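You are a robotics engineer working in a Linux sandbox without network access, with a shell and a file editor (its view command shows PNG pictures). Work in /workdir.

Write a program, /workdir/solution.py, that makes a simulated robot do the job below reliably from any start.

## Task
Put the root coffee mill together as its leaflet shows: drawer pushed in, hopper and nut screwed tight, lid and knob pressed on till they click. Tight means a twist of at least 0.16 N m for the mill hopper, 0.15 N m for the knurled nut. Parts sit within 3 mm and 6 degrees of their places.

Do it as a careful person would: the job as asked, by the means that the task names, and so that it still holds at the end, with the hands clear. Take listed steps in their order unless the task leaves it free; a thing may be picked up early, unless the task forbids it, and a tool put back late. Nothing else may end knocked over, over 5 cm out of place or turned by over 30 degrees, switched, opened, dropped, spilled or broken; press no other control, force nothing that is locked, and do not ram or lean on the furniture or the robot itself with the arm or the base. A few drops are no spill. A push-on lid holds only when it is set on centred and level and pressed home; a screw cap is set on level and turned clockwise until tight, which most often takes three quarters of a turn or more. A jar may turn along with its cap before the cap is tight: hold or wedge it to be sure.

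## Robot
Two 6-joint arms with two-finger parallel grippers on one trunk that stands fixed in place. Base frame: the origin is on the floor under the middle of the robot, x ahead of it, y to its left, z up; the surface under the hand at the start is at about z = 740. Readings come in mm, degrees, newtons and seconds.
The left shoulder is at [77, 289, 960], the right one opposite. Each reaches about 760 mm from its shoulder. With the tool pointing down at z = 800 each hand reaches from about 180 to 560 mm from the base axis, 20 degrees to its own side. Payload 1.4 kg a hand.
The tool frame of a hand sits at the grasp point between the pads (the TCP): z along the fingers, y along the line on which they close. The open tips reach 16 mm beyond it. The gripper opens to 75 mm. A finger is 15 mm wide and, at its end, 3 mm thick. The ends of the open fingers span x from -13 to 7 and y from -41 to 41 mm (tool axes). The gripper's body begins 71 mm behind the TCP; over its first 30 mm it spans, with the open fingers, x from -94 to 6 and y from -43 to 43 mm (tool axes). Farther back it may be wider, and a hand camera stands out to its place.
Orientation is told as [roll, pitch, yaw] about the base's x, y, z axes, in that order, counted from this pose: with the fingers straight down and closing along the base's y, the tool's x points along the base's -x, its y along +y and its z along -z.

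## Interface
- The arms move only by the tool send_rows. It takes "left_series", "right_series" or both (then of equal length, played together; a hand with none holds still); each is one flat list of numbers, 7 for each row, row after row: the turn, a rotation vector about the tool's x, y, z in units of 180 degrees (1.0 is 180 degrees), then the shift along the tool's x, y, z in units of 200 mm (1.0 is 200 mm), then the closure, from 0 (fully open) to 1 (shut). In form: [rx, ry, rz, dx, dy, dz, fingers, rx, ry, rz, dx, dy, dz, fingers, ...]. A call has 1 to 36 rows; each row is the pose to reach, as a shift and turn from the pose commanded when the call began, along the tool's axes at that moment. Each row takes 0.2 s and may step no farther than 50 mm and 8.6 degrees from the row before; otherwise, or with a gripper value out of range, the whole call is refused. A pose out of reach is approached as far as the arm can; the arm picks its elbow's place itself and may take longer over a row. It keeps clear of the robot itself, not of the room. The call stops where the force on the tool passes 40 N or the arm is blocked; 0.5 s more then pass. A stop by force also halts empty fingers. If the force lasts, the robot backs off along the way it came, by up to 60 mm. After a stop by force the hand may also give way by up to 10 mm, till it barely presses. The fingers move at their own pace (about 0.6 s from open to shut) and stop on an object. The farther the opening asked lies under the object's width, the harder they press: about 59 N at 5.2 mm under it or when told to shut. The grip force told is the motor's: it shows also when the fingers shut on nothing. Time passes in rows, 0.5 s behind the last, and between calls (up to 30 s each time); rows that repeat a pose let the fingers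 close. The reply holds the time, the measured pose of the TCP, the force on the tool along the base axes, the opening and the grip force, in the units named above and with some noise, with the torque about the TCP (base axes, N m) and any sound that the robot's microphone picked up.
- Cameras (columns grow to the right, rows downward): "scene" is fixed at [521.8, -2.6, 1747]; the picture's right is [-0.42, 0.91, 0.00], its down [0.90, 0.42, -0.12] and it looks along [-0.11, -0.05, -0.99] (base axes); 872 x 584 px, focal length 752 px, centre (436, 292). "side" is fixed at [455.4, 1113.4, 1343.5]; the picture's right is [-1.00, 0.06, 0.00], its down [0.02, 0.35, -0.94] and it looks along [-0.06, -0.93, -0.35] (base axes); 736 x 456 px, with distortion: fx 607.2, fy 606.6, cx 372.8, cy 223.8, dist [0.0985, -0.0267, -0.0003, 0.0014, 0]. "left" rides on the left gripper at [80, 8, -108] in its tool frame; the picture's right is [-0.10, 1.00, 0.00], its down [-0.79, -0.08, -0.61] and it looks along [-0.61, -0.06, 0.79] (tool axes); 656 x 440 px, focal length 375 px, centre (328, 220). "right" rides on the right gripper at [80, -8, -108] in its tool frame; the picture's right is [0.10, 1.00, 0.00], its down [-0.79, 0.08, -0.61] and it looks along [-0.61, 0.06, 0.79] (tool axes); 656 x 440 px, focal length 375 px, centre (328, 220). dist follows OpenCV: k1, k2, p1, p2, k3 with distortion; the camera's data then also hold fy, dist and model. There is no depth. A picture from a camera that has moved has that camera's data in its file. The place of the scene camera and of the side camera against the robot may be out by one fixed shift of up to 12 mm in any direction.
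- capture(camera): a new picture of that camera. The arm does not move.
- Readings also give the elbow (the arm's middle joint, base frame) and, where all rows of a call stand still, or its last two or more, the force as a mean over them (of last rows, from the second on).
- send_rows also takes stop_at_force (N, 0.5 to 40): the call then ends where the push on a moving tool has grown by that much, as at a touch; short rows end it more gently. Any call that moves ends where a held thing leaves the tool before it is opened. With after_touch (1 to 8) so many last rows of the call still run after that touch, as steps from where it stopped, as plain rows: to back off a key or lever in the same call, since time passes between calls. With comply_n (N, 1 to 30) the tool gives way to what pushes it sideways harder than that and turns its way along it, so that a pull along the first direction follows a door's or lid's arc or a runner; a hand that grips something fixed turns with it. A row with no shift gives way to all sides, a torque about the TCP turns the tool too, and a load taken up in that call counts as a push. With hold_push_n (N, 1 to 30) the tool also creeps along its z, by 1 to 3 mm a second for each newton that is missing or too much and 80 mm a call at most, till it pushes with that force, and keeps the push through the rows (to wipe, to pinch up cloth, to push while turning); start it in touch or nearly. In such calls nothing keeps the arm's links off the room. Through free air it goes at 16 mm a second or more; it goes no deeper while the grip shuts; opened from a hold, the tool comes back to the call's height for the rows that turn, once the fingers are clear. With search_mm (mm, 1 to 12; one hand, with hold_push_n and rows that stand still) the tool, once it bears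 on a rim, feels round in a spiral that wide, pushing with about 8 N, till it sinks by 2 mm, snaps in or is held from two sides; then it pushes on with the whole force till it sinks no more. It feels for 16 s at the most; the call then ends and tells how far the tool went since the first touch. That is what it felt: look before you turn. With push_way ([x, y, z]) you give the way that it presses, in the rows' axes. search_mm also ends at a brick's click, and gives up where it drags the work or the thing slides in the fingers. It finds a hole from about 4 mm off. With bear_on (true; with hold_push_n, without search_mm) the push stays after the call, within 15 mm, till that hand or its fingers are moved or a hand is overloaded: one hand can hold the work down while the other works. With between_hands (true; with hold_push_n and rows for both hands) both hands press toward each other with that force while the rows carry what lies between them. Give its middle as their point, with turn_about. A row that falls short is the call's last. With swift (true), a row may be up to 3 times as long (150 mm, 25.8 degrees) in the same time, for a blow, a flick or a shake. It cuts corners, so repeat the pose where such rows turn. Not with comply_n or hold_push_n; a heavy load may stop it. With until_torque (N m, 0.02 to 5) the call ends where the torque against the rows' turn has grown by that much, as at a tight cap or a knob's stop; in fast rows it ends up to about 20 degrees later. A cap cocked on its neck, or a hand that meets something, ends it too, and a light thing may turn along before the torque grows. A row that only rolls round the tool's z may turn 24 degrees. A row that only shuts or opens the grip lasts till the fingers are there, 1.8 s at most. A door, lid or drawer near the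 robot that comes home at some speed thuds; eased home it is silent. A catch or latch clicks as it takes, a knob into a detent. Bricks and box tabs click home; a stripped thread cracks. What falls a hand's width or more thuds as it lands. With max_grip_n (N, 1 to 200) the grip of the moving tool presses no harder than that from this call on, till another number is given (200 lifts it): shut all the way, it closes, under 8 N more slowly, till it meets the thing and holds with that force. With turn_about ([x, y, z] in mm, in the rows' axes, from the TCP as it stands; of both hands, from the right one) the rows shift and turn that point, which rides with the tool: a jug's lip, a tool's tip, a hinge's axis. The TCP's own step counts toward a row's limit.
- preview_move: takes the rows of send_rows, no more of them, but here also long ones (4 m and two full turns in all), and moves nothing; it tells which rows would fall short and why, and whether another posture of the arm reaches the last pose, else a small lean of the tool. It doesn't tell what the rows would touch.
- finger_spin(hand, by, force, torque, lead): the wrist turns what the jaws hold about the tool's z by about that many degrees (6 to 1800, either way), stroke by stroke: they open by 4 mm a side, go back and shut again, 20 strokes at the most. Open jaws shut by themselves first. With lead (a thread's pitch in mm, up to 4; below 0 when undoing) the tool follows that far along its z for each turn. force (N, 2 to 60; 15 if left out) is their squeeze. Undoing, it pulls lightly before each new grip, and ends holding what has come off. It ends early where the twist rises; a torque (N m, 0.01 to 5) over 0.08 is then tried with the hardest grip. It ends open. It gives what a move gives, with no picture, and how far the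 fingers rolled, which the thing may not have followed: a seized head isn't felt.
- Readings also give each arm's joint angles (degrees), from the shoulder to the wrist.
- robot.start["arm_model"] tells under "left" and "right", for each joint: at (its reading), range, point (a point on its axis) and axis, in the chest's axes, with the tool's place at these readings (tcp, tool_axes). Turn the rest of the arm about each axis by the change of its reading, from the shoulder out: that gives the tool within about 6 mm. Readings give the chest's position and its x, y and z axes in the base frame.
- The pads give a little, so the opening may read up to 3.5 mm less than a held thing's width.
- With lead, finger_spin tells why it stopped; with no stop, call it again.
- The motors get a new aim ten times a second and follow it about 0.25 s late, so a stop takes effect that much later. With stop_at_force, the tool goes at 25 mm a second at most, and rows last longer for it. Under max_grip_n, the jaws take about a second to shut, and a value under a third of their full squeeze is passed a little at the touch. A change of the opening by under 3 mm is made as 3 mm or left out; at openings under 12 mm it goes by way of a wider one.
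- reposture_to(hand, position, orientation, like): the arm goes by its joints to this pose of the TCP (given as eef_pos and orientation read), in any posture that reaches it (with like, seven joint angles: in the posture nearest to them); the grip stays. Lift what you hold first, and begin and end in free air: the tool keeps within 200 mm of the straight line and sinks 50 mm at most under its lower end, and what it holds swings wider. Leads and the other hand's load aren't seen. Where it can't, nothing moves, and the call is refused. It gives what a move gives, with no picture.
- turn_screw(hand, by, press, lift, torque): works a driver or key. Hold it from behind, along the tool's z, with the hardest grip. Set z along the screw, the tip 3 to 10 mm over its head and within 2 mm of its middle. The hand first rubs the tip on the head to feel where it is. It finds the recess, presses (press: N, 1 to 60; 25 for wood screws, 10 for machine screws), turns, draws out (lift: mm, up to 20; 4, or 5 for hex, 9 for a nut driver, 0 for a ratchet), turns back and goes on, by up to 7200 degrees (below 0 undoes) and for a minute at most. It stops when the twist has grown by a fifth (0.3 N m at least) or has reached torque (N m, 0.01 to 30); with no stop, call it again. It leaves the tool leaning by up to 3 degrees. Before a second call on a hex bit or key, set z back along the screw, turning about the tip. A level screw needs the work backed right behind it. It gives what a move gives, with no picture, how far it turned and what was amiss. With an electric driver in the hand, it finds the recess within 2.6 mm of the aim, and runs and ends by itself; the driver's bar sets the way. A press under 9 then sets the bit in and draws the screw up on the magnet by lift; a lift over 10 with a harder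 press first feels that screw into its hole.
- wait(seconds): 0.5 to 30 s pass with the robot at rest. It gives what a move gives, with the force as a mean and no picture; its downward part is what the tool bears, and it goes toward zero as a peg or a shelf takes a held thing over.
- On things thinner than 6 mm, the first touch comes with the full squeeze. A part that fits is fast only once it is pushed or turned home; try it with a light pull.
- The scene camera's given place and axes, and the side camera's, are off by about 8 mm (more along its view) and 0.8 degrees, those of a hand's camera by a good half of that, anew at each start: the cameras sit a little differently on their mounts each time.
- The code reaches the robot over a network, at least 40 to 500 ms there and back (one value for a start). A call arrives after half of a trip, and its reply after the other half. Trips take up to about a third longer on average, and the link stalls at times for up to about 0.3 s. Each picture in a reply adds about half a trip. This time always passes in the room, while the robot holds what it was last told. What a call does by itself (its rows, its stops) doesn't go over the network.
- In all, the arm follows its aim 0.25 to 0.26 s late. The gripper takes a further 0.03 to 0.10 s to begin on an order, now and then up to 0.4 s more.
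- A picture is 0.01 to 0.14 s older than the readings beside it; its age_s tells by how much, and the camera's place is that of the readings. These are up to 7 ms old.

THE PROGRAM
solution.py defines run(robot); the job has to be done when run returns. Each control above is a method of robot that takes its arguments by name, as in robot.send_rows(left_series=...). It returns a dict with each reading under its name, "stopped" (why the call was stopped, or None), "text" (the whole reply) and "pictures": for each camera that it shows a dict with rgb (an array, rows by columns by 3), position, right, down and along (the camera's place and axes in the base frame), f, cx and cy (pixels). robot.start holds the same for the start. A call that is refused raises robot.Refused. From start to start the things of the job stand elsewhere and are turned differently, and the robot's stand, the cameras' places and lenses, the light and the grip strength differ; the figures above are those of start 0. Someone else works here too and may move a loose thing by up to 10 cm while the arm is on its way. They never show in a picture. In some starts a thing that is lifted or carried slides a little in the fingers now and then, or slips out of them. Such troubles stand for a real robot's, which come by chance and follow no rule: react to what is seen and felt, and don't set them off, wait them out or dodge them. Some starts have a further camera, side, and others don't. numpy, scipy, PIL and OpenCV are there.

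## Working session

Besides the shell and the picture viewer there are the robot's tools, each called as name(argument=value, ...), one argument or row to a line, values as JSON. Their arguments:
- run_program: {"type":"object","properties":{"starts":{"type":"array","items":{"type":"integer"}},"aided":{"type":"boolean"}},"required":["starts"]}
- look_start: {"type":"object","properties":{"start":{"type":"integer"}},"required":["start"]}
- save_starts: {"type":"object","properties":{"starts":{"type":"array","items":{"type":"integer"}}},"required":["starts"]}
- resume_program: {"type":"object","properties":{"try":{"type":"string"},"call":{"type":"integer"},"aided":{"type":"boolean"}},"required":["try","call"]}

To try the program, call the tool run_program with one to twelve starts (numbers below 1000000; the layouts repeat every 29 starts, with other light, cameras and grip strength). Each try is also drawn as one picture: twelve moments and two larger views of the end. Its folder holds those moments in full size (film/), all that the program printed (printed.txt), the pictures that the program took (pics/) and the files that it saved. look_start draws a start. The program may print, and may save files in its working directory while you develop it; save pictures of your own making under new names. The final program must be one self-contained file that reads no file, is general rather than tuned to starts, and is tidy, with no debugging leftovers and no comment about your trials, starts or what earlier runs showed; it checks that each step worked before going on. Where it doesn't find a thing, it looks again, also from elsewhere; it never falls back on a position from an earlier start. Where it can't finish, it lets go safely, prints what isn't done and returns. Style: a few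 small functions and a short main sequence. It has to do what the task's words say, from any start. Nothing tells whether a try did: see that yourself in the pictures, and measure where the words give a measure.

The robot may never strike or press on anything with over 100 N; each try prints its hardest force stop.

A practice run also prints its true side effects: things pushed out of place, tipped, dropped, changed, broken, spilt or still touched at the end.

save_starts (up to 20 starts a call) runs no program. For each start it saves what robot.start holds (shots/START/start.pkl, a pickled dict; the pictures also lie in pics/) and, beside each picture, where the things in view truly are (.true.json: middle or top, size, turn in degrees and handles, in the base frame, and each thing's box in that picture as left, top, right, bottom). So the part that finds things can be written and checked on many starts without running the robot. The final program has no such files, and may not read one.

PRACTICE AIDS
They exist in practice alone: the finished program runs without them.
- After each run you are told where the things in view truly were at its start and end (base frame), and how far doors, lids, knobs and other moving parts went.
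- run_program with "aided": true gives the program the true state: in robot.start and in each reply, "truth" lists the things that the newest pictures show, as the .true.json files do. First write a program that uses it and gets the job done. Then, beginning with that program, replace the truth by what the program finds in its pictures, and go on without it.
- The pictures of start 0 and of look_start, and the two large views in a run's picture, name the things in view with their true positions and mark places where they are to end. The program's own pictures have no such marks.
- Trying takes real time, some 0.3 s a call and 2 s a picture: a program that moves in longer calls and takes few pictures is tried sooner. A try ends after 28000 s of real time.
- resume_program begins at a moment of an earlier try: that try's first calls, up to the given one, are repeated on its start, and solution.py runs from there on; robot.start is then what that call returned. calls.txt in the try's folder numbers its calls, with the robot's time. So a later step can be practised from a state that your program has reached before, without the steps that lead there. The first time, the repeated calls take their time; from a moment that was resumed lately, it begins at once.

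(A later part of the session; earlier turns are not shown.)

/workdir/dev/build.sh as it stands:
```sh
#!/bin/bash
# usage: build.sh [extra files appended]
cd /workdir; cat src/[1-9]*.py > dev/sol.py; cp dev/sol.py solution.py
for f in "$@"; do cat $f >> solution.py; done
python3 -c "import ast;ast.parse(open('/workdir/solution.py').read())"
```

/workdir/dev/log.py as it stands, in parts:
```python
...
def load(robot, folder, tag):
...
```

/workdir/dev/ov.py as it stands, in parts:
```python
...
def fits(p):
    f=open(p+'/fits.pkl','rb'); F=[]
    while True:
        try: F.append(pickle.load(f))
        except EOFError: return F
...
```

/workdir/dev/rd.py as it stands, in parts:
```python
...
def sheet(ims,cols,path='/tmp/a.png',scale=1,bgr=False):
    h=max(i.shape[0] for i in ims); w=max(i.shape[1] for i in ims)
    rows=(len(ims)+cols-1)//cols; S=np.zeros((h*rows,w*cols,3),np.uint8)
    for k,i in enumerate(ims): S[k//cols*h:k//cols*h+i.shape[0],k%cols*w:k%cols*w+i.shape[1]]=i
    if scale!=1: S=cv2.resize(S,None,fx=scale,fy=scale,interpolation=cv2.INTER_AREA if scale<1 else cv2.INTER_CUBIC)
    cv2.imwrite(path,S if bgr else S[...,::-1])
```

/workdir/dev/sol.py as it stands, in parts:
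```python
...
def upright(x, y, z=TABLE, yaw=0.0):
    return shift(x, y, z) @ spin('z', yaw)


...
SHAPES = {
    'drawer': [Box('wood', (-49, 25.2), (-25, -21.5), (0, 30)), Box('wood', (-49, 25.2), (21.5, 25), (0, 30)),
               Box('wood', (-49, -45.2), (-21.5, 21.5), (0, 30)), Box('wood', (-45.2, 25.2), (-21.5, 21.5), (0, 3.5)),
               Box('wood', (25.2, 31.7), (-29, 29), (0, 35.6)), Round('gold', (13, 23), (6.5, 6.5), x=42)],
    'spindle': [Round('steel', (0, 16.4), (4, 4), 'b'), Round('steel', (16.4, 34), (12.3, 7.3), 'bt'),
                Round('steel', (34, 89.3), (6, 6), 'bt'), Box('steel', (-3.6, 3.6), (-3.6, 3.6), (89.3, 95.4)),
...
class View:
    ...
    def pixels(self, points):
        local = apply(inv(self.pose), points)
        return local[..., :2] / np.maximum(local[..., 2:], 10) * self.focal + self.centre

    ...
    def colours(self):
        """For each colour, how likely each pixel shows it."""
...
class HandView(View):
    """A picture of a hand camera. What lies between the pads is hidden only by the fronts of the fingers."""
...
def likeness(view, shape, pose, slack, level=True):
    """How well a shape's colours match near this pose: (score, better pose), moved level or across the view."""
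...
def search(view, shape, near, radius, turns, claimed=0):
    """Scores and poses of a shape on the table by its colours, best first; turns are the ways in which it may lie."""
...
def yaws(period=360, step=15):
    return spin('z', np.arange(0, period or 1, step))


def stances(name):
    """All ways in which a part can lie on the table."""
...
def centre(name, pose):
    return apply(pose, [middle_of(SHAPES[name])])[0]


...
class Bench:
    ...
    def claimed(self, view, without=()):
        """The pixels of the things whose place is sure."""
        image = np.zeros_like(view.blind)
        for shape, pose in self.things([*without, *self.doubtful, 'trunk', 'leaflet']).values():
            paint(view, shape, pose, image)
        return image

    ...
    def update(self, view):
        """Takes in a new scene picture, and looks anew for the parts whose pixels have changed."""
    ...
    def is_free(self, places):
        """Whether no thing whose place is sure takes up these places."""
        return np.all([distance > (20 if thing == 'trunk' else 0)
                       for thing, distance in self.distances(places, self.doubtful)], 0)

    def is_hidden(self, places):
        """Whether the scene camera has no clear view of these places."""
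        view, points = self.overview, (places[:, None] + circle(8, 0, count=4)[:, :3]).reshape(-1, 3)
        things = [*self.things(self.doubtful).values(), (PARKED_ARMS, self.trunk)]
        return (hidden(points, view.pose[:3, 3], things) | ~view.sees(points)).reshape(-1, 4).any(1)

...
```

```bash
cd /workdir; cat dev/show.sh dev/sum.sh; grep "STEP\|CARRY\|TROUBLE\|EXAM\|INSPECT\|DOUBT" runs/041_start41/dbg.txt | cut -c1-170 | head -70
```

```text
#!/bin/bash
# show.sh RUN 'from regex' [lines] ['drop regex']
sed -n "/$2/,\$p" /workdir/runs/$1/dbg.txt | grep -v "${4:- fit \| follow }" | sed 's/ gap [0-9.]* lag.*//; s/  */ /g; s/\[ /[/g; s/; the commanded pose.*//' | cut -c1-130 | head -${3:-60}
#!/bin/bash
grep "STEP\|DROP\|EXAM\|TRUE\|CARRY\|FAIL\|FETCHED\|END\|INSPECT\|TROUBLE" /workdir/runs/$1/dbg.txt | sed -n "/STEP.* $2/,/STEP/p" | grep -v "FAIL\|TROUBLE dropped" | grep -v "${4:-XXX}" | python3 -c "
import sys,re
last=None
for l in sys.stdin:
    l=re.sub(r' +',' ',l.strip()).replace('[ ','[').split('; the comm')[0]
    if ' TRUE ' in l:
        m=re.search(r\"centre': \[(.*?)\].*?yaw': (.*?),.*?tilt': (\d+)\",l); v=m and ' '.join(m.groups()).replace('.0','').replace(',','')
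        print(' T',v,end='') if v!=last else 0; last=v; continue
    l=re.sub(r'(\d)\.\d*',r'\1',l).replace('array','').replace(\"'aside',\",'')
    if 'False' in l and 'EXAM' in l: l=l.split(' ->')[0]
    print('\n'+l,end='')
print()" | head -${3:-60}
[17] t=70 STEP slide_in drawer
[20]    DOUBTFUL {'spacer'}
[24]    EXAM spacer False [ 585.8 -153.2  751.1] -> [ 585.8 -153.2  751.1] tilt 90
[29]    EXAM spacer False [ 591.9 -167.3  744.5] -> [ 575.  -156.3  751.9] tilt 74
[37]    EXAM spacer False [693.5 122.9 751.1] -> [693.5 122.9 751.1] tilt 90
[59]    EXAM spacer False [ 695.3 -235.9  751.1] -> [ 697.7 -239.3  751.3] tilt 87
[64]    EXAM spacer False [356.8 -93.1 744.5] -> [356.8 -93.1 744.5] tilt 0
[69]    EXAM spacer False [ 462.4 -144.7  744.5] -> [ 445.3 -132.9  751.3] tilt 87
[76] CARRY drawer right pitch 0 0 cost 4.7 tip 16 ('aside', array([ 490.7, -321.6]), 0)
[96] CARRY drawer right pitch 15 15 cost 1.9 tip 26 SEAT
[135] t=503 STEP set_on spindle
[135] CARRY spindle right pitch 38 38 cost 2.6 tip 55 SEAT
[175] t=660 STEP set_on burr
[175] CARRY burr left pitch 30 30 cost 3.3 tip 7 SEAT
[207] t=756 STEP screw_hopper hopper
[207] CARRY hopper left pitch 38 38 cost 2.4 tip 22 SEAT
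[340] t=1112 STEP press_on lid
[340] CARRY lid left pitch 38 38 cost 2.4 tip 10 SEAT
[384] t=1247 STEP set_on spacer
[387]    DOUBTFUL {'spacer'}
[393]    EXAM spacer False [429.8   4.8 744.5] -> [424.8  10.4 751.4] tilt 94
[401]    EXAM spacer False [ 300.3 -166.3  744.5] -> [ 286.3 -164.1  751.6] tilt 98
[414]    EXAM spacer False [ 350.9 -140.1  744.5] -> [ 339.9 -148.8  752. ] tilt 71
[431]    EXAM spacer False [ 694.  -232.5  751.1] -> [ 696.4 -238.6  751.3] tilt 88
[436]    EXAM spacer False [ 471.4 -162.2  744.5] -> [ 471.4 -162.2  744.5] tilt 0
[448] TROUBLE the spacer was not found
[453]    DOUBTFUL set()
[454]    DOUBTFUL {'spacer'}
[460]    EXAM spacer False [ 353.8 -146.9  744.5] -> [388.3 -90.5 751.1] tilt 90
[465]    EXAM spacer False [ 300.3 -166.3  744.5] -> [ 290.  -164.9  751.8] tilt 78
[475]    EXAM spacer False [427.1   6.6 744.5] -> [423.5  10.2 751.6] tilt 82
[482]    EXAM spacer False [694.5 130.8 751.1] -> [703.  175.  751.9] tilt 76
[494]    EXAM spacer False [ 694.7 -234.   751.1] -> [ 696.3 -237.9  751.3] tilt 87
[499]    EXAM spacer False [ 468.5 -162.6  744.5] -> [ 468.5 -162.6  744.5] tilt 0
[511] TROUBLE the spacer was not found
[516]    DOUBTFUL set()
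[517]    DOUBTFUL {'spacer'}
[523]    EXAM spacer False [ 353.8 -146.9  744.5] -> [ 339.3 -149.6  752. ] tilt 69
[531]    EXAM spacer False [431.2   3.8 744.5] -> [424.6  12.9 751.5] tilt 84
[540]    EXAM spacer False [695.7 133.  751.1] -> [702.8 175.1 751.9] tilt 76
[552]    EXAM spacer False [ 693.3 -232.5  751.1] -> [ 697.9 -239.2  751.7] tilt 80
[557]    EXAM spacer False [ 471.3 -162.3  744.5] -> [ 471.3 -162.3  744.5] tilt 0
[567]    EXAM spacer False [388.7 189.3 744.5] -> [388.7 189.3 744.5] tilt 0
[571] TROUBLE the spacer was not found
[575]    DOUBTFUL set()
[576]    DOUBTFUL {'spacer'}
[582]    EXAM spacer False [ 300.3 -166.3  744.5] -> [ 288.4 -164.3  751.7] tilt 101
[587]    EXAM spacer False [ 351.8 -146.9  744.5] -> [386.3 -85.8 751.1] tilt 90
[607]    EXAM spacer False [416.9   3.1 744.5] -> [424.5  10.3 751.4] tilt 94
[631]    EXAM spacer False [ 695.8 -236.4  751.1] -> [ 697.5 -237.   751.3] tilt 88
[631] TROUBLE the spacer was not found
[636]    DOUBTFUL set()
[637]    DOUBTFUL {'spacer'}
[643]    EXAM spacer False [ 353.8 -146.9  744.5] -> [ 341.8 -147.9  751.9] tilt 107
[648]    EXAM spacer False [ 300.3 -166.3  744.5] -> [ 289.7 -168.2  751.5] tilt 84
[658]    EXAM spacer False [427.3   7.1 744.5] -> [424.8   9.6 751.4] tilt 94
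[672]    EXAM spacer False [ 696.  -235.4  751.1] -> [ 698.2 -237.4  751.3] tilt 87
[679]    EXAM spacer False [ 470.2 -161.5  744.5] -> [ 489.9 -222.7  751.1] tilt 90
[696]    EXAM spacer False [ 749.  -246.1  751.1] -> [ 783.4 -255.5  748.1] tilt 20
[696] TROUBLE the spacer was not found
[696] t=2492 STEP let_go hands
```

```bash
cd /workdir; grep -n "STEP\|CARRY\|TROUBLE\|EXAM\|INSPECT" runs/041_start7/dbg.txt | cut -c1-170 | head -50; cat dev/ov.py dev/where.py
```

```text
30:[17] t=65 STEP slide_in drawer
31:[17] CARRY drawer right pitch 30 30 cost 3.5 tip 10 SEAT
39:[19]    INSPECT drawer False
81:[28]    EXAM drawer True [ 405.  -107.7  757.8] -> [ 409.4 -106.4  757.8] tilt 0
82:[28] CARRY drawer right pitch 30 30 cost 3.3 tip 10 SEAT
145:[71] t=236 STEP set_on spindle
146:[71] CARRY spindle right pitch 30 30 cost 1.9 tip 55 SEAT
205:[102] t=339 STEP set_on burr
206:[102] CARRY burr right pitch 38 38 cost 3.7 tip 7 SEAT
270:[137] t=425 STEP screw_hopper hopper
271:[137] CARRY hopper left pitch 53 53 cost 6.5 tip 22 SEAT
481:[331] t=845 STEP press_on lid
482:[331] CARRY lid right pitch 30 30 cost 2.6 tip 10 SEAT
564:[378] t=983 STEP set_on spacer
565:[378] CARRY spacer right pitch 50 50 cost 51.3 tip 6 ('aside', array([ 663.4, -151.6]), 0)
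582:[389] TROUBLE the right hand is held up
619:[401]    EXAM spacer True [ 678.9 -109.5  744.5] -> [ 676.9 -111.5  744.5] tilt 0
620:[401] CARRY spacer right pitch 43 43 cost 21.9 tip 6 ('aside', array([ 657.8, -157.7]), 0)
633:[409] CARRY spacer right pitch 43 43 cost 21.3 tip 6 ('aside', array([ 656.8, -157.9]), 0)
685:[434]    EXAM spacer True [ 675.3 -149.2  744.5] -> [ 658.8 -140.1  744.5] tilt 0
686:[434] CARRY spacer right pitch 48 48 cost 16.0 tip 2 ('aside', array([435.9, -21.8]), 0)
709:[452] CARRY spacer right pitch 38 38 cost 2.4 tip 2 SEAT
773:[486] t=1316 STEP set_crank crank
835:[492] CARRY crank left pitch 10 10 cost 5.8 tip 1 ('aside', array([357.,  18.]), 0)
857:[507] TROUBLE the left arm did not arrive: stopped in row 11 (left hand): the held thing left the tool; the commanded pose is now the measured one
929:[527]    EXAM crank False [390.2  20.8 753. ] -> [390.2  20.8 753. ] tilt 1
933:[532]    EXAM crank False [ 528.9 -309.1  750. ] -> [ 528.9 -309.1  750. ] tilt 90
974:[539]    EXAM crank False [263.2 -17.2 750. ] -> [240.9 -21.6 748.7] tilt 93
978:[545]    EXAM crank False [281.    2.4 750. ] -> [281.    2.4 750. ] tilt 90
984:[553]    EXAM crank False [637.1 -55.  750. ] -> [637.1 -55.  750. ] tilt 90
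987:[556]    EXAM crank False [616.4 -55.6 750. ] -> [616.4 -55.6 750. ] tilt 90
993:[564]    EXAM crank False [553.5  43.  750. ] -> [553.5  43.  750. ] tilt 90
1035:[574]    EXAM crank False [498.8 -86.1 745.3] -> [593.7  -5.8 745.3] tilt 167
1038:[577]    EXAM crank False [ 499.9 -120.9  750. ] -> [ 499.9 -120.9  750. ] tilt 90
1049:[591] TROUBLE the crank was not found
1121:[609]    EXAM crank False [ 526.9 -311.1  750. ] -> [ 526.9 -311.1  750. ] tilt 90
1138:[629]    EXAM crank False [632.7 -74.2 750. ] -> [632.7 -74.2 750. ] tilt 90
1141:[632]    EXAM crank False [613.2 -56.  750. ] -> [613.2 -56.  750. ] tilt 90
1146:[636] TROUBLE the crank was not found
1254:[656]    EXAM crank False [ 508.7 -327.8  750. ] -> [ 514.9 -309.9  751.6] tilt 114
1263:[665]    EXAM crank False [ 655.6 -169.8  745.3] -> [ 655.6 -169.8  745.3] tilt 167
1274:[679]    EXAM crank False [644.5 -57.5 750. ] -> [644.5 -57.5 750. ] tilt 90
1277:[682]    EXAM crank False [629.  -62.2 750. ] -> [629.  -62.2 750. ] tilt 90
1282:[686] TROUBLE the crank was not found
1354:[704]    EXAM crank False [ 521.3 -315.3  750. ] -> [ 521.3 -315.3  750. ] tilt 90
1360:[712]    EXAM crank False [539.6  36.5 750. ] -> [539.6  36.5 750. ] tilt 90
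1404:[724]    EXAM crank False [ 658.2 -168.6  750. ] -> [ 594.4 -147.8  755.4] tilt 89
1415:[738]    EXAM crank False [627.1 -42.3 750. ] -> [627.1 -42.3 750. ] tilt 90
1418:[741]    EXAM crank False [629.2 -62.3 750. ] -> [629.2 -62.3 750. ] tilt 90
1423:[745] TROUBLE the crank was not found
"""ov.py RUN n1 n2 .. | all | name : overlays of the fits; -z zoom crops"""
import sys,pickle,glob,cv2,numpy as np; sys.path.insert(0,'/workdir/dev'); import rd
def fits(p):
    f=open(p+'/fits.pkl','rb'); F=[]
    while True:
        try: F.append(pickle.load(f))
        except EOFError: return F
if __name__=='__main__':
    a=sys.argv[1:]; opt={x[1]:x[2:] for x in a if x[0]=='-'}; a=[x for x in a if x[0]!='-']
    p=sorted(glob.glob(f'/workdir/runs/{a[0]}*'))[0]; L=rd.load(p,False); F=fits(p); ims=[]
    ns=[]
    for x in a[1:]:
        if x.isdigit(): ns.append(int(x))
        elif ':' in x: lo,hi=map(int,x.split(':')); ns+=[n for n in range(lo,min(hi+1,len(L))) if L[n][2]['pictures']]
        else: ns+=sorted({f['n'] for f in F if x in('all',f['name'])})
    z=float(opt.get('z') or 1)
    for n in ns:
        im=cv2.imdecode(np.frombuffer(list(L[n][2]['pictures'].values())[0]['rgb'],np.uint8),1); h,w=im.shape[:2]
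        cx,cy=map(int,opt['c'].split(',')) if 'c' in opt else (w/2,h/2)
        W,H=(int(opt['w']),int(opt['w'])) if 'w' in opt else (656,440)
        M=np.array([[z,0,W/2-z*cx],[0,z,H/2-z*cy]]); im=cv2.warpAffine(im,M,(W,H),flags=cv2.INTER_CUBIC); k=0
        for f in F:
            if f['n']==n and f['count'] and 'n' not in opt:
                for px,col in list(zip(f['px'],((255,128,0),(0,255,0) if f['name']=='mill' else (255,0,255))))[0 if 'g' in opt else 1:]:
                    for u in px*z+M[:,2]:
                        if 0<=u[0]<W-1 and 0<=u[1]<H-1: im[int(round(u[1])),int(round(u[0]))]=col
                k+=1; cv2.putText(im,f"{f['name']} {f['support']:.2f}",(3,14+14*k),0,0.45,(0,255,255),1)
        cv2.putText(im,str(n),(3,14),0,0.5,(255,255,255),1); ims.append(im)
    rd.sheet(ims,int(opt.get('k') or min(len(ims),3)),scale=float(opt.get('s') or 1),bgr=True)
"""where.py RUN x y z a b [max]: crops of hand pictures around a base point"""
import sys,pickle,glob,cv2,numpy as np; sys.path.insert(0,'/workdir/dev'); import rd, ov
p=sorted(glob.glob(f'/workdir/runs/{sys.argv[1]}*'))[0]; P=np.array([*map(float,sys.argv[2:5]),1]); a,b=map(int,sys.argv[5:7]); mx=int((sys.argv+[24])[7])
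L=rd.load(p,False); V={f['n']:f['view'] for f in ov.fits(p)}; ims=[]
for n,v in V.items():
    if a<=n<=b and L[n][2]['pictures']:
        pc=list(L[n][2]['pictures'].values())[0]; l=np.linalg.inv(v)@P
        if l[2]<20: continue
        u=l[:2]/l[2]*pc['f']+(pc['cx'],pc['cy'])
        if 5<u[0]<650 and 5<u[1]<435: ims.append((n,pc,u,l[2]))
print([i[0] for i in ims]); ims=ims[::len(ims)//mx+1]; out=[]
for n,pc,u,d in ims:
    im=cv2.imdecode(np.frombuffer(pc['rgb'],np.uint8),1); z=200/(140*pc['f']/d)
    im=cv2.warpAffine(im,np.array([[z,0,100-z*u[0]],[0,z,100-z*u[1]]]),(200,200),flags=cv2.INTER_CUBIC); cv2.putText(im,str(n),(3,14),0,0.5,(255,255,255),1); out.append(im)
rd.sheet(out,6,bgr=True)
```

```bash
cd /workdir; python3 dev/ov.py 041_start41 22:76 -k5 -s0.5 -n; cp /tmp/a.png /tmp/b.png; python3 - <<'E'
import sys; sys.path.insert(0,'/workdir/dev'); import rd,cv2,numpy as np
L=rd.load('/workdir/runs/041_start41',False)
n=[i for i,l in enumerate(L) if 'scene' in l[2]['pictures']][:3]; print(n)
im=cv2.imdecode(np.frombuffer(L[n[1]][2]['pictures']['scene']['rgb'],np.uint8),1); cv2.imwrite('/tmp/c.png',cv2.resize(im[100:500,200:700],None,fx=2,fy=2,interpolation=cv2.INTER_CUBIC))
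E
```

```text
[0, 5, 20]
```

View /tmp/c.png

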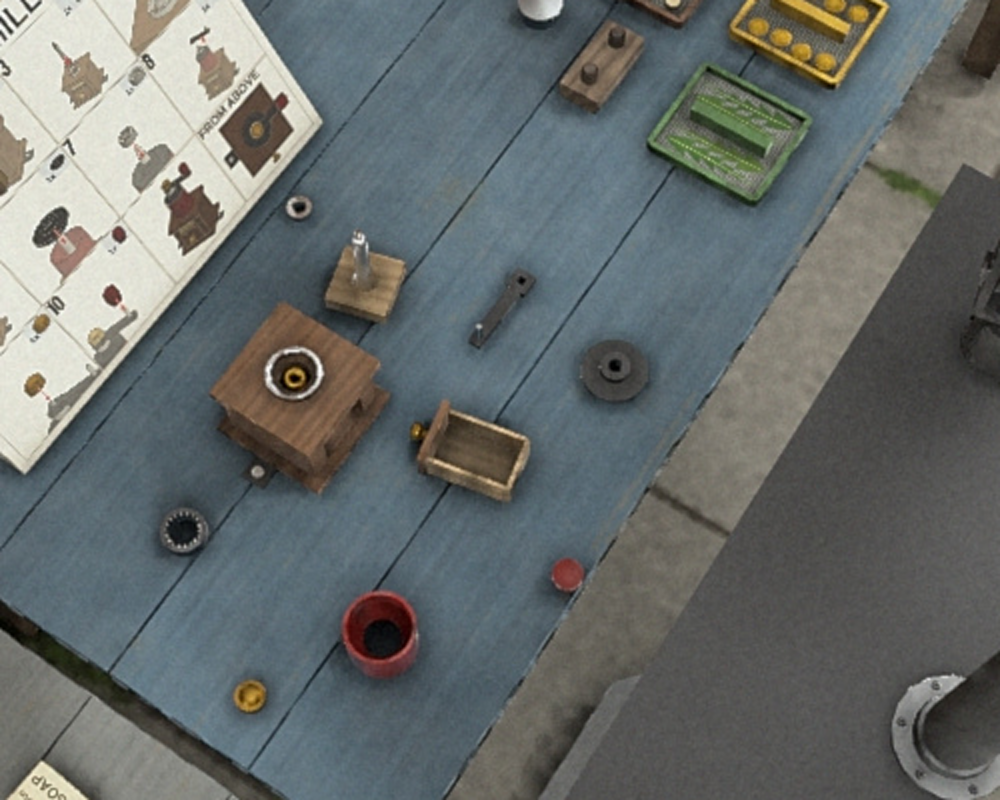

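View /tmp/b.png

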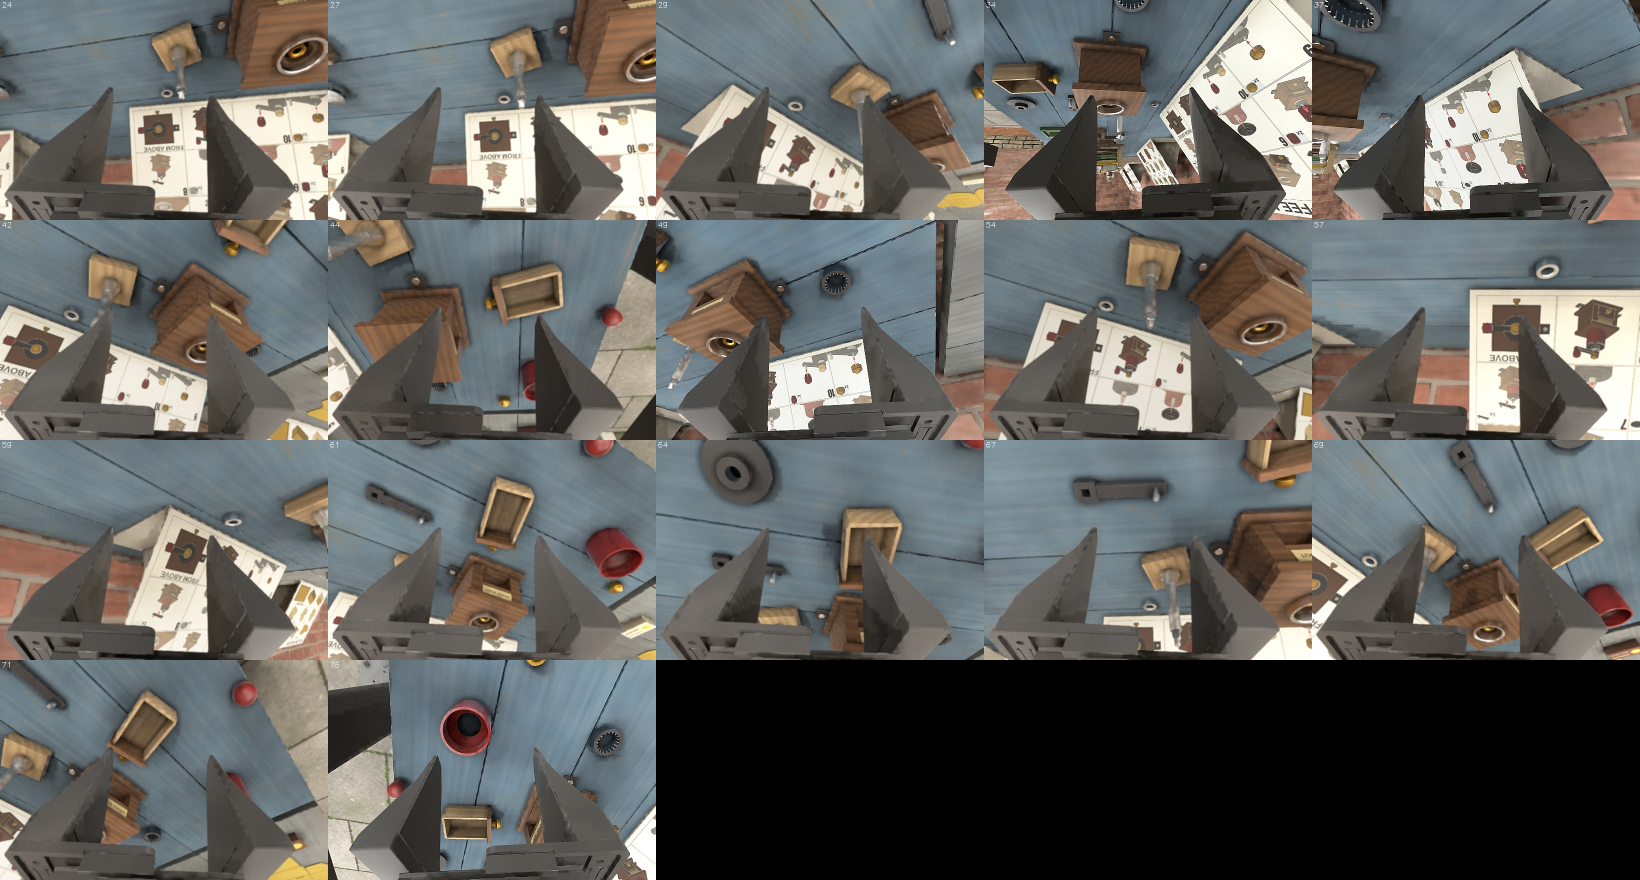

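```bash
cd /workdir; dev/build.sh; cat > /tmp/t.py <<'E'
import sys; sys.path.insert(0,'/workdir/dev'); import ck,rd,ov,cv2,numpy as np
np.set_printoptions(precision=2,suppress=True,linewidth=170)
G,h=ck.get('041_start41','0'); globals().update(G); b=h.bench; v=b.overview
sh=SHAPES['spacer']
print('mill',b.mill[:3,3], 'leaf', b.leaflet[:3,3])
for sc,p in search(v,sh,b.mill[:2,3],440,yaws(None),b.claimed(v)): print(round(sc,2),p[:3,3])
sc,p=likeness(v,sh,upright(647,-139),25); print('true',sc,p[:3,3], b.is_free(centre('spacer',p)[None]), b.is_hidden(centre('spacer',p)[None]))
u=v.pixels(p[None,:3,3])[0].astype(int); ims=[]
def crop(a,u,r=20): return cv2.resize(a[u[1]-r:u[1]+r,u[0]-r:u[0]+r],(240,240),interpolation=cv2.INTER_NEAREST)
ims=[crop(v.rgb.astype(np.uint8),u)]+[crop(np.dstack([v.colours()[c]*255]*3).astype(np.uint8),u) for c in ('steel','iron','table','dark','wood')]
L=rd.load('/workdir/runs/041_start41',False); V={f['n']:f['view'] for f in ov.fits('/workdir/runs/041_start41')}
for n in (29,42,54,57,59):
    pc=dict(list(L[n][2]['pictures'].values())[0]); pc['rgb']=cv2.imdecode(np.frombuffer(pc['rgb'],np.uint8),1)[...,::-1]
    w=HandView(pc,h.arms[1].mount,75); w.pose=V.get(n,None)
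    if w.pose is None: print(n,'no view'); continue
    sc,p=likeness(w,sh,upright(647,-139),25); print(n,sc,p[:3,3],[(round(s,2),q[:2,3].round()) for s,q in search(w,sh,(647,-139),130,stances('spacer'),b.claimed(w))])
    u=w.pixels(p[None,:3,3])[0].astype(int)
    ims+=[crop(w.rgb.astype(np.uint8),u,40)]+[crop(np.dstack([w.colours()[c]*255]*3).astype(np.uint8),u,40) for c in ('steel','iron','table','dark','wood')]
rd.sheet(ims,6)
E
OMP_NUM_THREADS=1 python3 /tmp/t.py
```

```text
mill [530.56   6.22 740.  ] leaf [680.08 -19.63 740.  ]
0.44 [ 654.02 -152.85  740.  ]
0.32 [ 748.92 -425.17  740.  ]
0.3 [ 551.04 -246.81  740.  ]
0.28 [ 697.14 -248.06  740.  ]
true 0.4029368269006162 [ 652.7  -152.76  740.  ] [ True] [False]
29 0.41315045996399125 [ 651.42 -152.32  740.  ] [(0.41, array([ 651., -152.])), (0.39, array([ 691., -237.])), (0.34, array([691., -68.])), (0.33, array([687., -99.]))]
42 0.38696592530063956 [ 653.97 -151.5   740.  ] [(0.41, array([ 696., -236.])), (0.39, array([ 654., -151.])), (0.28, array([ 561., -226.])), (0.27, array([690., -25.]))]
54 0.4037234606711707 [ 649.95 -157.64  740.  ] [(0.47, array([ 694., -246.])), (0.4, array([ 651., -157.])), (0.35, array([ 688., -106.])), (0.34, array([ 745., -255.]))]
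57 0.4213423032784311 [ 649.71 -156.07  740.  ] [(0.47, array([ 697., -244.])), (0.44, array([ 650., -156.])), (0.36, array([ 742., -249.])), (0.36, array([ 743., -249.]))]
59 0.41846178186857186 [ 657.97 -138.04  740.  ] [(0.42, array([ 658., -139.])), (0.35, array([ 687., -108.])), (0.34, array([690., -69.])), (0.31, array([ 690., -236.]))]
```

View /tmp/a.png

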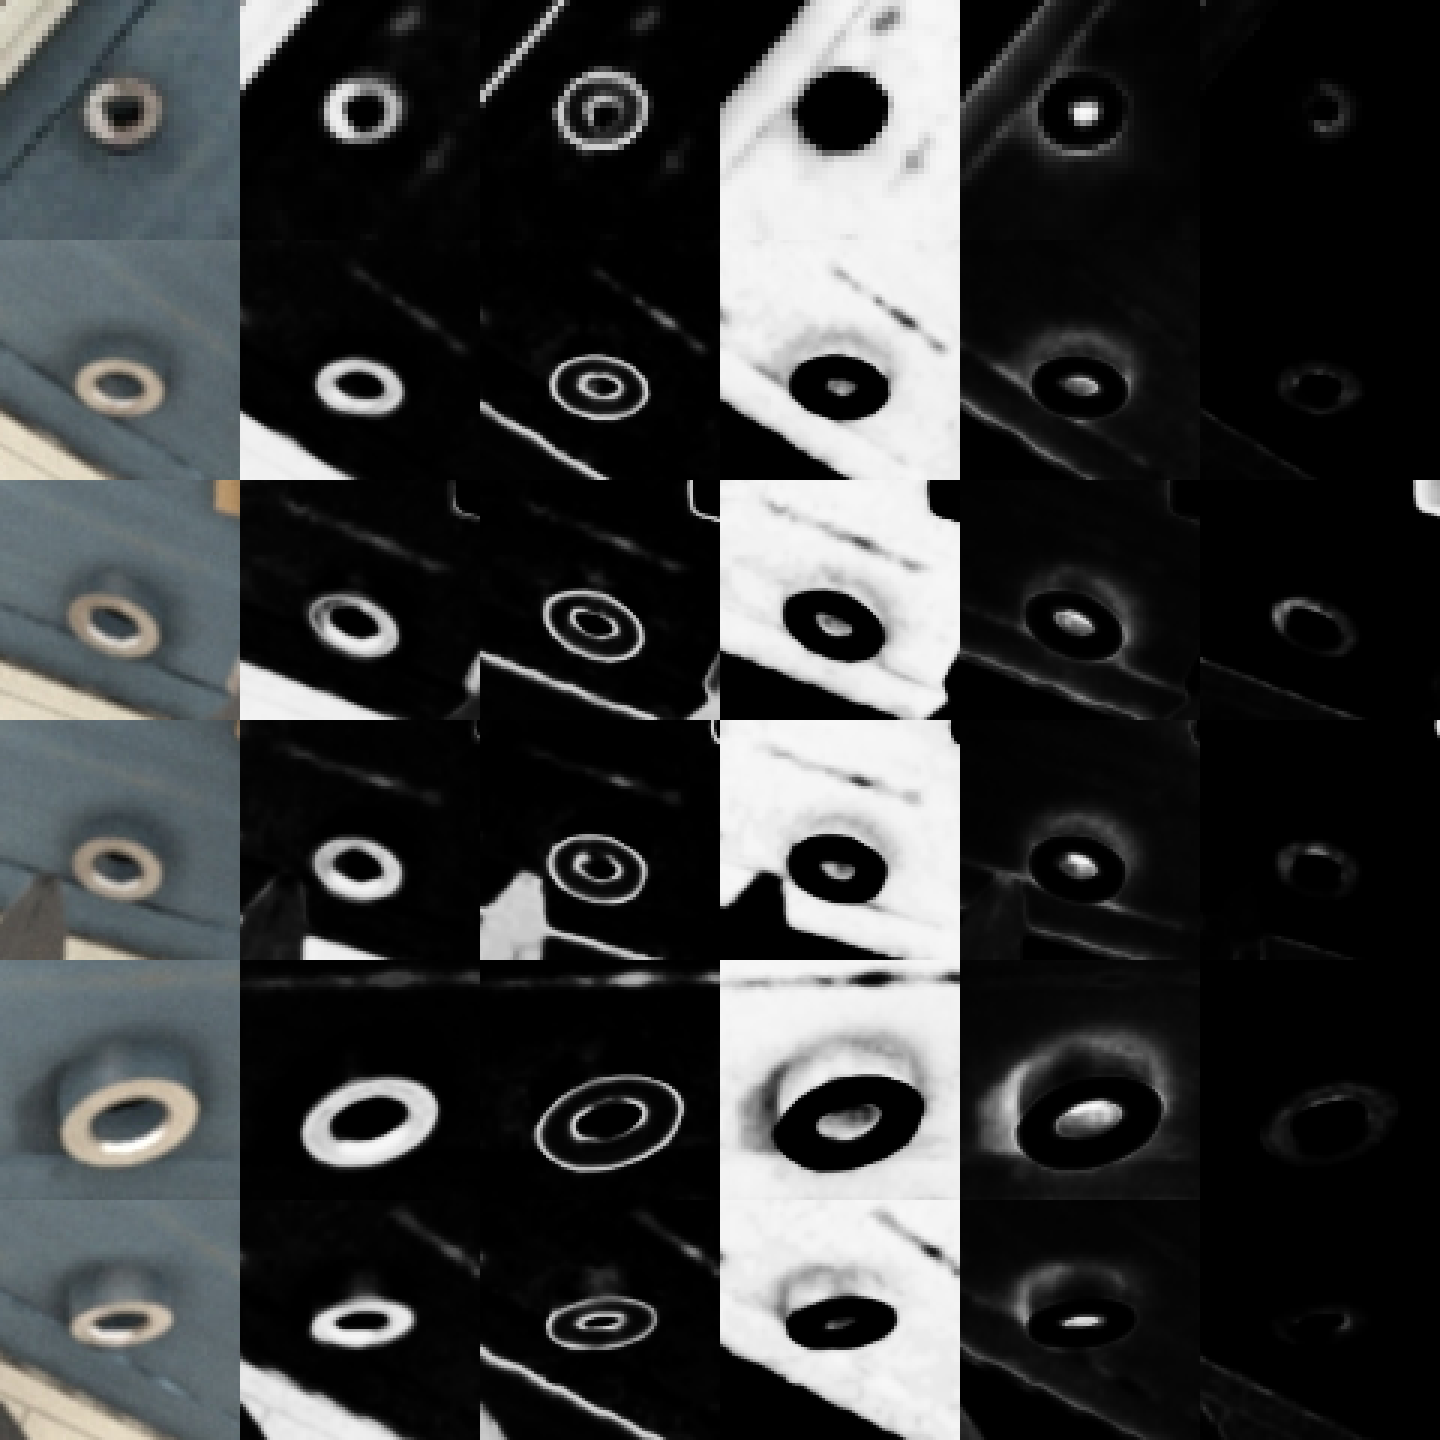

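```bash
cd /workdir; sed -n 835,880p runs/041_start7/dbg.txt | cut -c1-170; python3 dev/ov.py 041_start7 494:520 -k4 -s0.6
```

```text
[492] CARRY crank left pitch 10 10 cost 5.8 tip 1 ('aside', array([357.,  18.]), 0)
[494]   follow r 85 miss [0.3 1.4 1.9] 
[496]   follow l 94 miss [ 2.7 -1.8  5.8] 
[497]   fit mill s=0.53 n=761 d=[-1.9 -1.8 -6.6  0.2 -0.1 -0.8]
[497]   fit crank s=0.45 n=308 d=[-0.5 -2.1  0.1 -0.  -0.   0.2]
[497]   fit crank s=0.45 n=308 d=[-1.   0.   0.1 -0.  -0.   0.2]
[497]   fit crank s=0.45 n=308 d=[-1.   0.   0.1 -0.  -0.   0.2]
[497]   fit crank s=0.26 n=328 d=[-1.1  0.5  0.  -0.   0.   0.9]
[497]   fit crank s=0.47 n=308 d=[-0.2  0.1  0.6 -0.  -0.  -0. ]
[497] t=1365 descend
[499]   follow l 14 miss [-2.9  1.8 -5.2] 
[500]   fit mill s=0.49 n=397 d=[-2.  -1.4  0.  -0.1  0.1 -0.2]
[500]   fit crank s=0.50 n=311 d=[ 0.3 -0.5 -0.1 -0.1 -0.   0.3]
[501]   follow l 4 miss [-1.1  1.2 -1.5] 
[502]   fit mill s=0.60 n=164 d=[-0.3 -0.7  0.4 -0.1 -0.  -0.1]
[502]   fit crank s=0.51 n=308 d=[ 0.4 -0.5 -0.2 -0.1 -0.  -0.1]
[503]   follow l 0 miss [-1.3  1.1 -0.5] 
[504]   follow l 0 miss [1.  0.3 0.3] 
[504] t=1385 take
[506]   follow l 3 miss [-0.7 -0.7 -1.7] 
[506] t=1390 put_down
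[507] EVENT {'stopped': 'stopped in row 11 (left hand): the held thing left the tool; the commanded pose is now the measured one', 'heard': 'thud, thud'}
[507] TROUBLE the left arm did not arrive: stopped in row 11 (left hand): the held thing left the tool; the commanded pose is now the measured one
[507] t=1394 recover
[510]   follow l 5 miss [ 0.8 -0.4  0.8] 
[510] t=1402 survey
[512]   follow l 118 miss [0.2 0.6 3.1] 
[513]    DOUBTFUL {'crank'}
[515]   follow r 103 miss [-0.3  2.1  5.1] 
[516]   fit mill s=0.59 n=700 d=[-1.1  0.1  0.5  0.3  0.4  0.1]
[516]   fit other s=0.39 n=109 d=[ 0.1 -0.1  0.   0.   0.  -0.1]
[516]   fit other s=0.35 n=111 d=[ 0.1 -0.1  0.   0.   0.  -0.1]
[516]   fit other s=0.34 n=109 d=[ 0.1 -0.1  0.1  0.   0.  -0.1]
[516]   fit other s=0.30 n=111 d=[-0.  -0.3  0.   0.  -0.  -0. ]
[516]   fit other s=0.30 n=112 d=[ 0.  -0.2  0.   0.   0.  -0.1]
[516]   fit other s=0.31 n=113 d=[ 0.1 -0.2  0.1  0.   0.  -0.1]
[516]   fit other s=0.31 n=114 d=[-0.1 -0.5  0.1  0.  -0.  -0. ]
[516]   fit other s=0.28 n=115 d=[ 0.  -0.3  0.   0.   0.   0. ]
[516]   fit other s=0.28 n=118 d=[-0.  -0.4  0.1  0.  -0.   0. ]
[516]   fit other s=0.29 n=115 d=[-0.1 -0.5  0.1  0.  -0.   0.1]
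[516]   fit other s=0.32 n=113 d=[-0.1 -0.5  0.1  0.  -0.   0. ]
[516]   fit other s=0.31 n=112 d=[ 0.  -0.3  0.1  0.   0.   0. ]
[516]   fit other s=0.31 n=112 d=[-0.1 -0.4  0.1  0.  -0.   0. ]
[516]   fit other s=0.32 n=111 d=[ 0.1 -0.2  0.   0.   0.   0. ]
[516]   fit other s=0.32 n=109 d=[-0.1 -0.4  0.1  0.  -0.   0.1]
[516]   fit other s=0.32 n=110 d=[-0.1 -0.4  0.1  0.  -0.   0.1]
```

View /tmp/a.png

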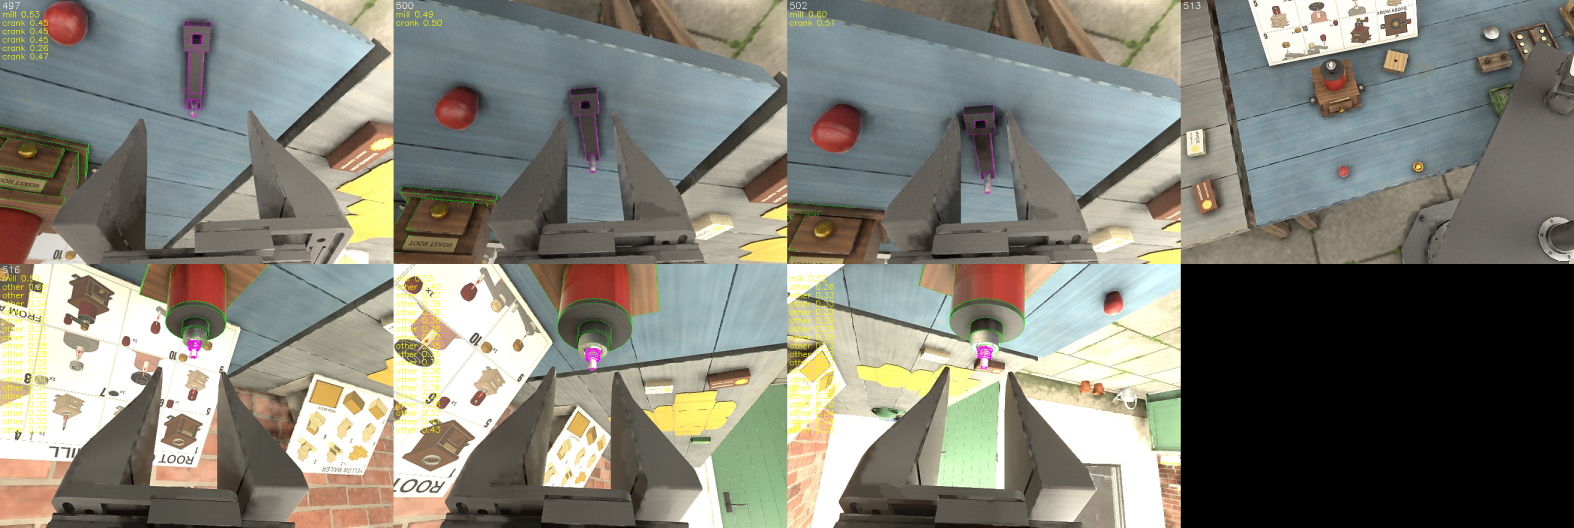

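save_starts(
  starts=[1000,1001,1002,1003,1004,1005,1006,1007,1008,1009,1010,1011,1012,1013,1014,1015,1016,1017,1018,1019],
)

```text
shots/1000: start.pkl, pics/000_scene.true.json, pics/000_right.true.json, pics/000_left.true.json, pics/000_side.true.json
shots/1001: start.pkl, pics/000_scene.true.json, pics/000_right.true.json, pics/000_left.true.json, pics/000_side.true.json
shots/1002: start.pkl, pics/000_scene.true.json, pics/000_right.true.json, pics/000_left.true.json, pics/000_side.true.json
shots/1003: start.pkl, pics/000_scene.true.json, pics/000_right.true.json, pics/000_left.true.json, pics/000_side.true.json
shots/1004: start.pkl, pics/000_scene.true.json, pics/000_right.true.json, pics/000_left.true.json, pics/000_side.true.json
shots/1005: start.pkl, pics/000_scene.true.json, pics/000_right.true.json, pics/000_left.true.json, pics/000_side.true.json
shots/1006: start.pkl, pics/000_scene.true.json, pics/000_right.true.json, pics/000_left.true.json, pics/000_side.true.json
shots/1007: start.pkl, pics/000_scene.true.json, pics/000_right.true.json, pics/000_left.true.json, pics/000_side.true.json
shots/1008: start.pkl, pics/000_scene.true.json, pics/000_right.true.json, pics/000_left.true.json, pics/000_side.true.json
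shots/1009: start.pkl, pics/000_scene.true.json, pics/000_right.true.json, pics/000_left.true.json, pics/000_side.true.json
shots/1010: start.pkl, pics/000_scene.true.json, pics/000_right.true.json, pics/000_left.true.json, pics/000_side.true.json
shots/1011: start.pkl, pics/000_scene.true.json, pics/000_right.true.json, pics/000_left.true.json, pics/000_side.true.json
shots/1012: start.pkl, pics/000_scene.true.json, pics/000_right.true.json, pics/000_left.true.json, pics/000_side.true.json
shots/1013: start.pkl, pics/000_scene.true.json, pics/000_right.true.json, pics/000_left.true.json, pics/000_side.true.json
shots/1014: start.pkl, pics/000_scene.true.json, pics/000_right.true.json, pics/000_left.true.json, pics/000_side.true.json
shots/1015: start.pkl, pics/000_scene.true.json, pics/000_right.true.json, pics/000_left.true.json, pics/000_side.true.json
shots/1016: start.pkl, pics/000_scene.true.json, pics/000_right.true.json, pics/000_left.true.json, pics/000_side.true.json
shots/1017: start.pkl, pics/000_scene.true.json, pics/000_right.true.json, pics/000_left.true.json, pics/000_side.true.json
shots/1018: start.pkl, pics/000_scene.true.json, pics/000_right.true.json, pics/000_left.true.json, pics/000_side.true.json
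shots/1019: start.pkl, pics/000_scene.true.json, pics/000_right.true.json, pics/000_left.true.json, pics/000_side.true.json
```

save_starts(
  starts=[1020,1021,1022,1023,1024,1025,1026,1027,1028,1029,1030,1031,1032,1033,1034,1035,1036,1037,1038,1039],
)

```text
shots/1020: start.pkl, pics/000_scene.true.json, pics/000_right.true.json, pics/000_left.true.json, pics/000_side.true.json
shots/1021: start.pkl, pics/000_scene.true.json, pics/000_right.true.json, pics/000_left.true.json, pics/000_side.true.json
shots/1022: start.pkl, pics/000_scene.true.json, pics/000_right.true.json, pics/000_left.true.json, pics/000_side.true.json
shots/1023: start.pkl, pics/000_scene.true.json, pics/000_right.true.json, pics/000_left.true.json, pics/000_side.true.json
shots/1024: start.pkl, pics/000_scene.true.json, pics/000_right.true.json, pics/000_left.true.json, pics/000_side.true.json
shots/1025: start.pkl, pics/000_scene.true.json, pics/000_right.true.json, pics/000_left.true.json, pics/000_side.true.json
shots/1026: start.pkl, pics/000_scene.true.json, pics/000_right.true.json, pics/000_left.true.json, pics/000_side.true.json
shots/1027: start.pkl, pics/000_scene.true.json, pics/000_right.true.json, pics/000_left.true.json, pics/000_side.true.json
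shots/1028: start.pkl, pics/000_scene.true.json, pics/000_right.true.json, pics/000_left.true.json, pics/000_side.true.json
shots/1029: start.pkl, pics/000_scene.true.json, pics/000_right.true.json, pics/000_left.true.json, pics/000_side.true.json
shots/1030: start.pkl, pics/000_scene.true.json, pics/000_right.true.json, pics/000_left.true.json, pics/000_side.true.json
shots/1031: start.pkl, pics/000_scene.true.json, pics/000_right.true.json, pics/000_left.true.json, pics/000_side.true.json
shots/1032: start.pkl, pics/000_scene.true.json, pics/000_right.true.json, pics/000_left.true.json, pics/000_side.true.json
shots/1033: start.pkl, pics/000_scene.true.json, pics/000_right.true.json, pics/000_left.true.json, pics/000_side.true.json
shots/1034: start.pkl, pics/000_scene.true.json, pics/000_right.true.json, pics/000_left.true.json, pics/000_side.true.json
shots/1035: start.pkl, pics/000_scene.true.json, pics/000_right.true.json, pics/000_left.true.json, pics/000_side.true.json
shots/1036: start.pkl, pics/000_scene.true.json, pics/000_right.true.json, pics/000_left.true.json, pics/000_side.true.json
shots/1037: start.pkl, pics/000_scene.true.json, pics/000_right.true.json, pics/000_left.true.json, pics/000_side.true.json
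shots/1038: start.pkl, pics/000_scene.true.json, pics/000_right.true.json, pics/000_left.true.json, pics/000_side.true.json
shots/1039: start.pkl, pics/000_scene.true.json, pics/000_right.true.json, pics/000_left.true.json, pics/000_side.true.json
```

save_starts(
  starts=[1040,1041,1042,1043,1044,1045,1046,1047,1048,1049,1050,1051,1052,1053,1054,1055,1056,1057,1058,1059],
)

```text
shots/1040: start.pkl, pics/000_scene.true.json, pics/000_right.true.json, pics/000_left.true.json, pics/000_side.true.json
shots/1041: start.pkl, pics/000_scene.true.json, pics/000_right.true.json, pics/000_left.true.json, pics/000_side.true.json
shots/1042: start.pkl, pics/000_scene.true.json, pics/000_right.true.json, pics/000_left.true.json, pics/000_side.true.json
shots/1043: start.pkl, pics/000_scene.true.json, pics/000_right.true.json, pics/000_left.true.json, pics/000_side.true.json
shots/1044: start.pkl, pics/000_scene.true.json, pics/000_right.true.json, pics/000_left.true.json, pics/000_side.true.json
shots/1045: start.pkl, pics/000_scene.true.json, pics/000_right.true.json, pics/000_left.true.json, pics/000_side.true.json
shots/1046: start.pkl, pics/000_scene.true.json, pics/000_right.true.json, pics/000_left.true.json, pics/000_side.true.json
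shots/1047: start.pkl, pics/000_scene.true.json, pics/000_right.true.json, pics/000_left.true.json, pics/000_side.true.json
shots/1048: start.pkl, pics/000_scene.true.json, pics/000_right.true.json, pics/000_left.true.json, pics/000_side.true.json
shots/1049: start.pkl, pics/000_scene.true.json, pics/000_right.true.json, pics/000_left.true.json, pics/000_side.true.json
shots/1050: start.pkl, pics/000_scene.true.json, pics/000_right.true.json, pics/000_left.true.json, pics/000_side.true.json
shots/1051: start.pkl, pics/000_scene.true.json, pics/000_right.true.json, pics/000_left.true.json, pics/000_side.true.json
shots/1052: start.pkl, pics/000_scene.true.json, pics/000_right.true.json, pics/000_left.true.json, pics/000_side.true.json
shots/1053: start.pkl, pics/000_scene.true.json, pics/000_right.true.json, pics/000_left.true.json, pics/000_side.true.json
shots/1054: start.pkl, pics/000_scene.true.json, pics/000_right.true.json, pics/000_left.true.json, pics/000_side.true.json
shots/1055: start.pkl, pics/000_scene.true.json, pics/000_right.true.json, pics/000_left.true.json, pics/000_side.true.json
shots/1056: start.pkl, pics/000_scene.true.json, pics/000_right.true.json, pics/000_left.true.json, pics/000_side.true.json
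shots/1057: start.pkl, pics/000_scene.true.json, pics/000_right.true.json, pics/000_left.true.json, pics/000_side.true.json
shots/1058: start.pkl, pics/000_scene.true.json, pics/000_right.true.json, pics/000_left.true.json, pics/000_side.true.json
shots/1059: start.pkl, pics/000_scene.true.json, pics/000_right.true.json, pics/000_left.true.json, pics/000_side.true.json
```

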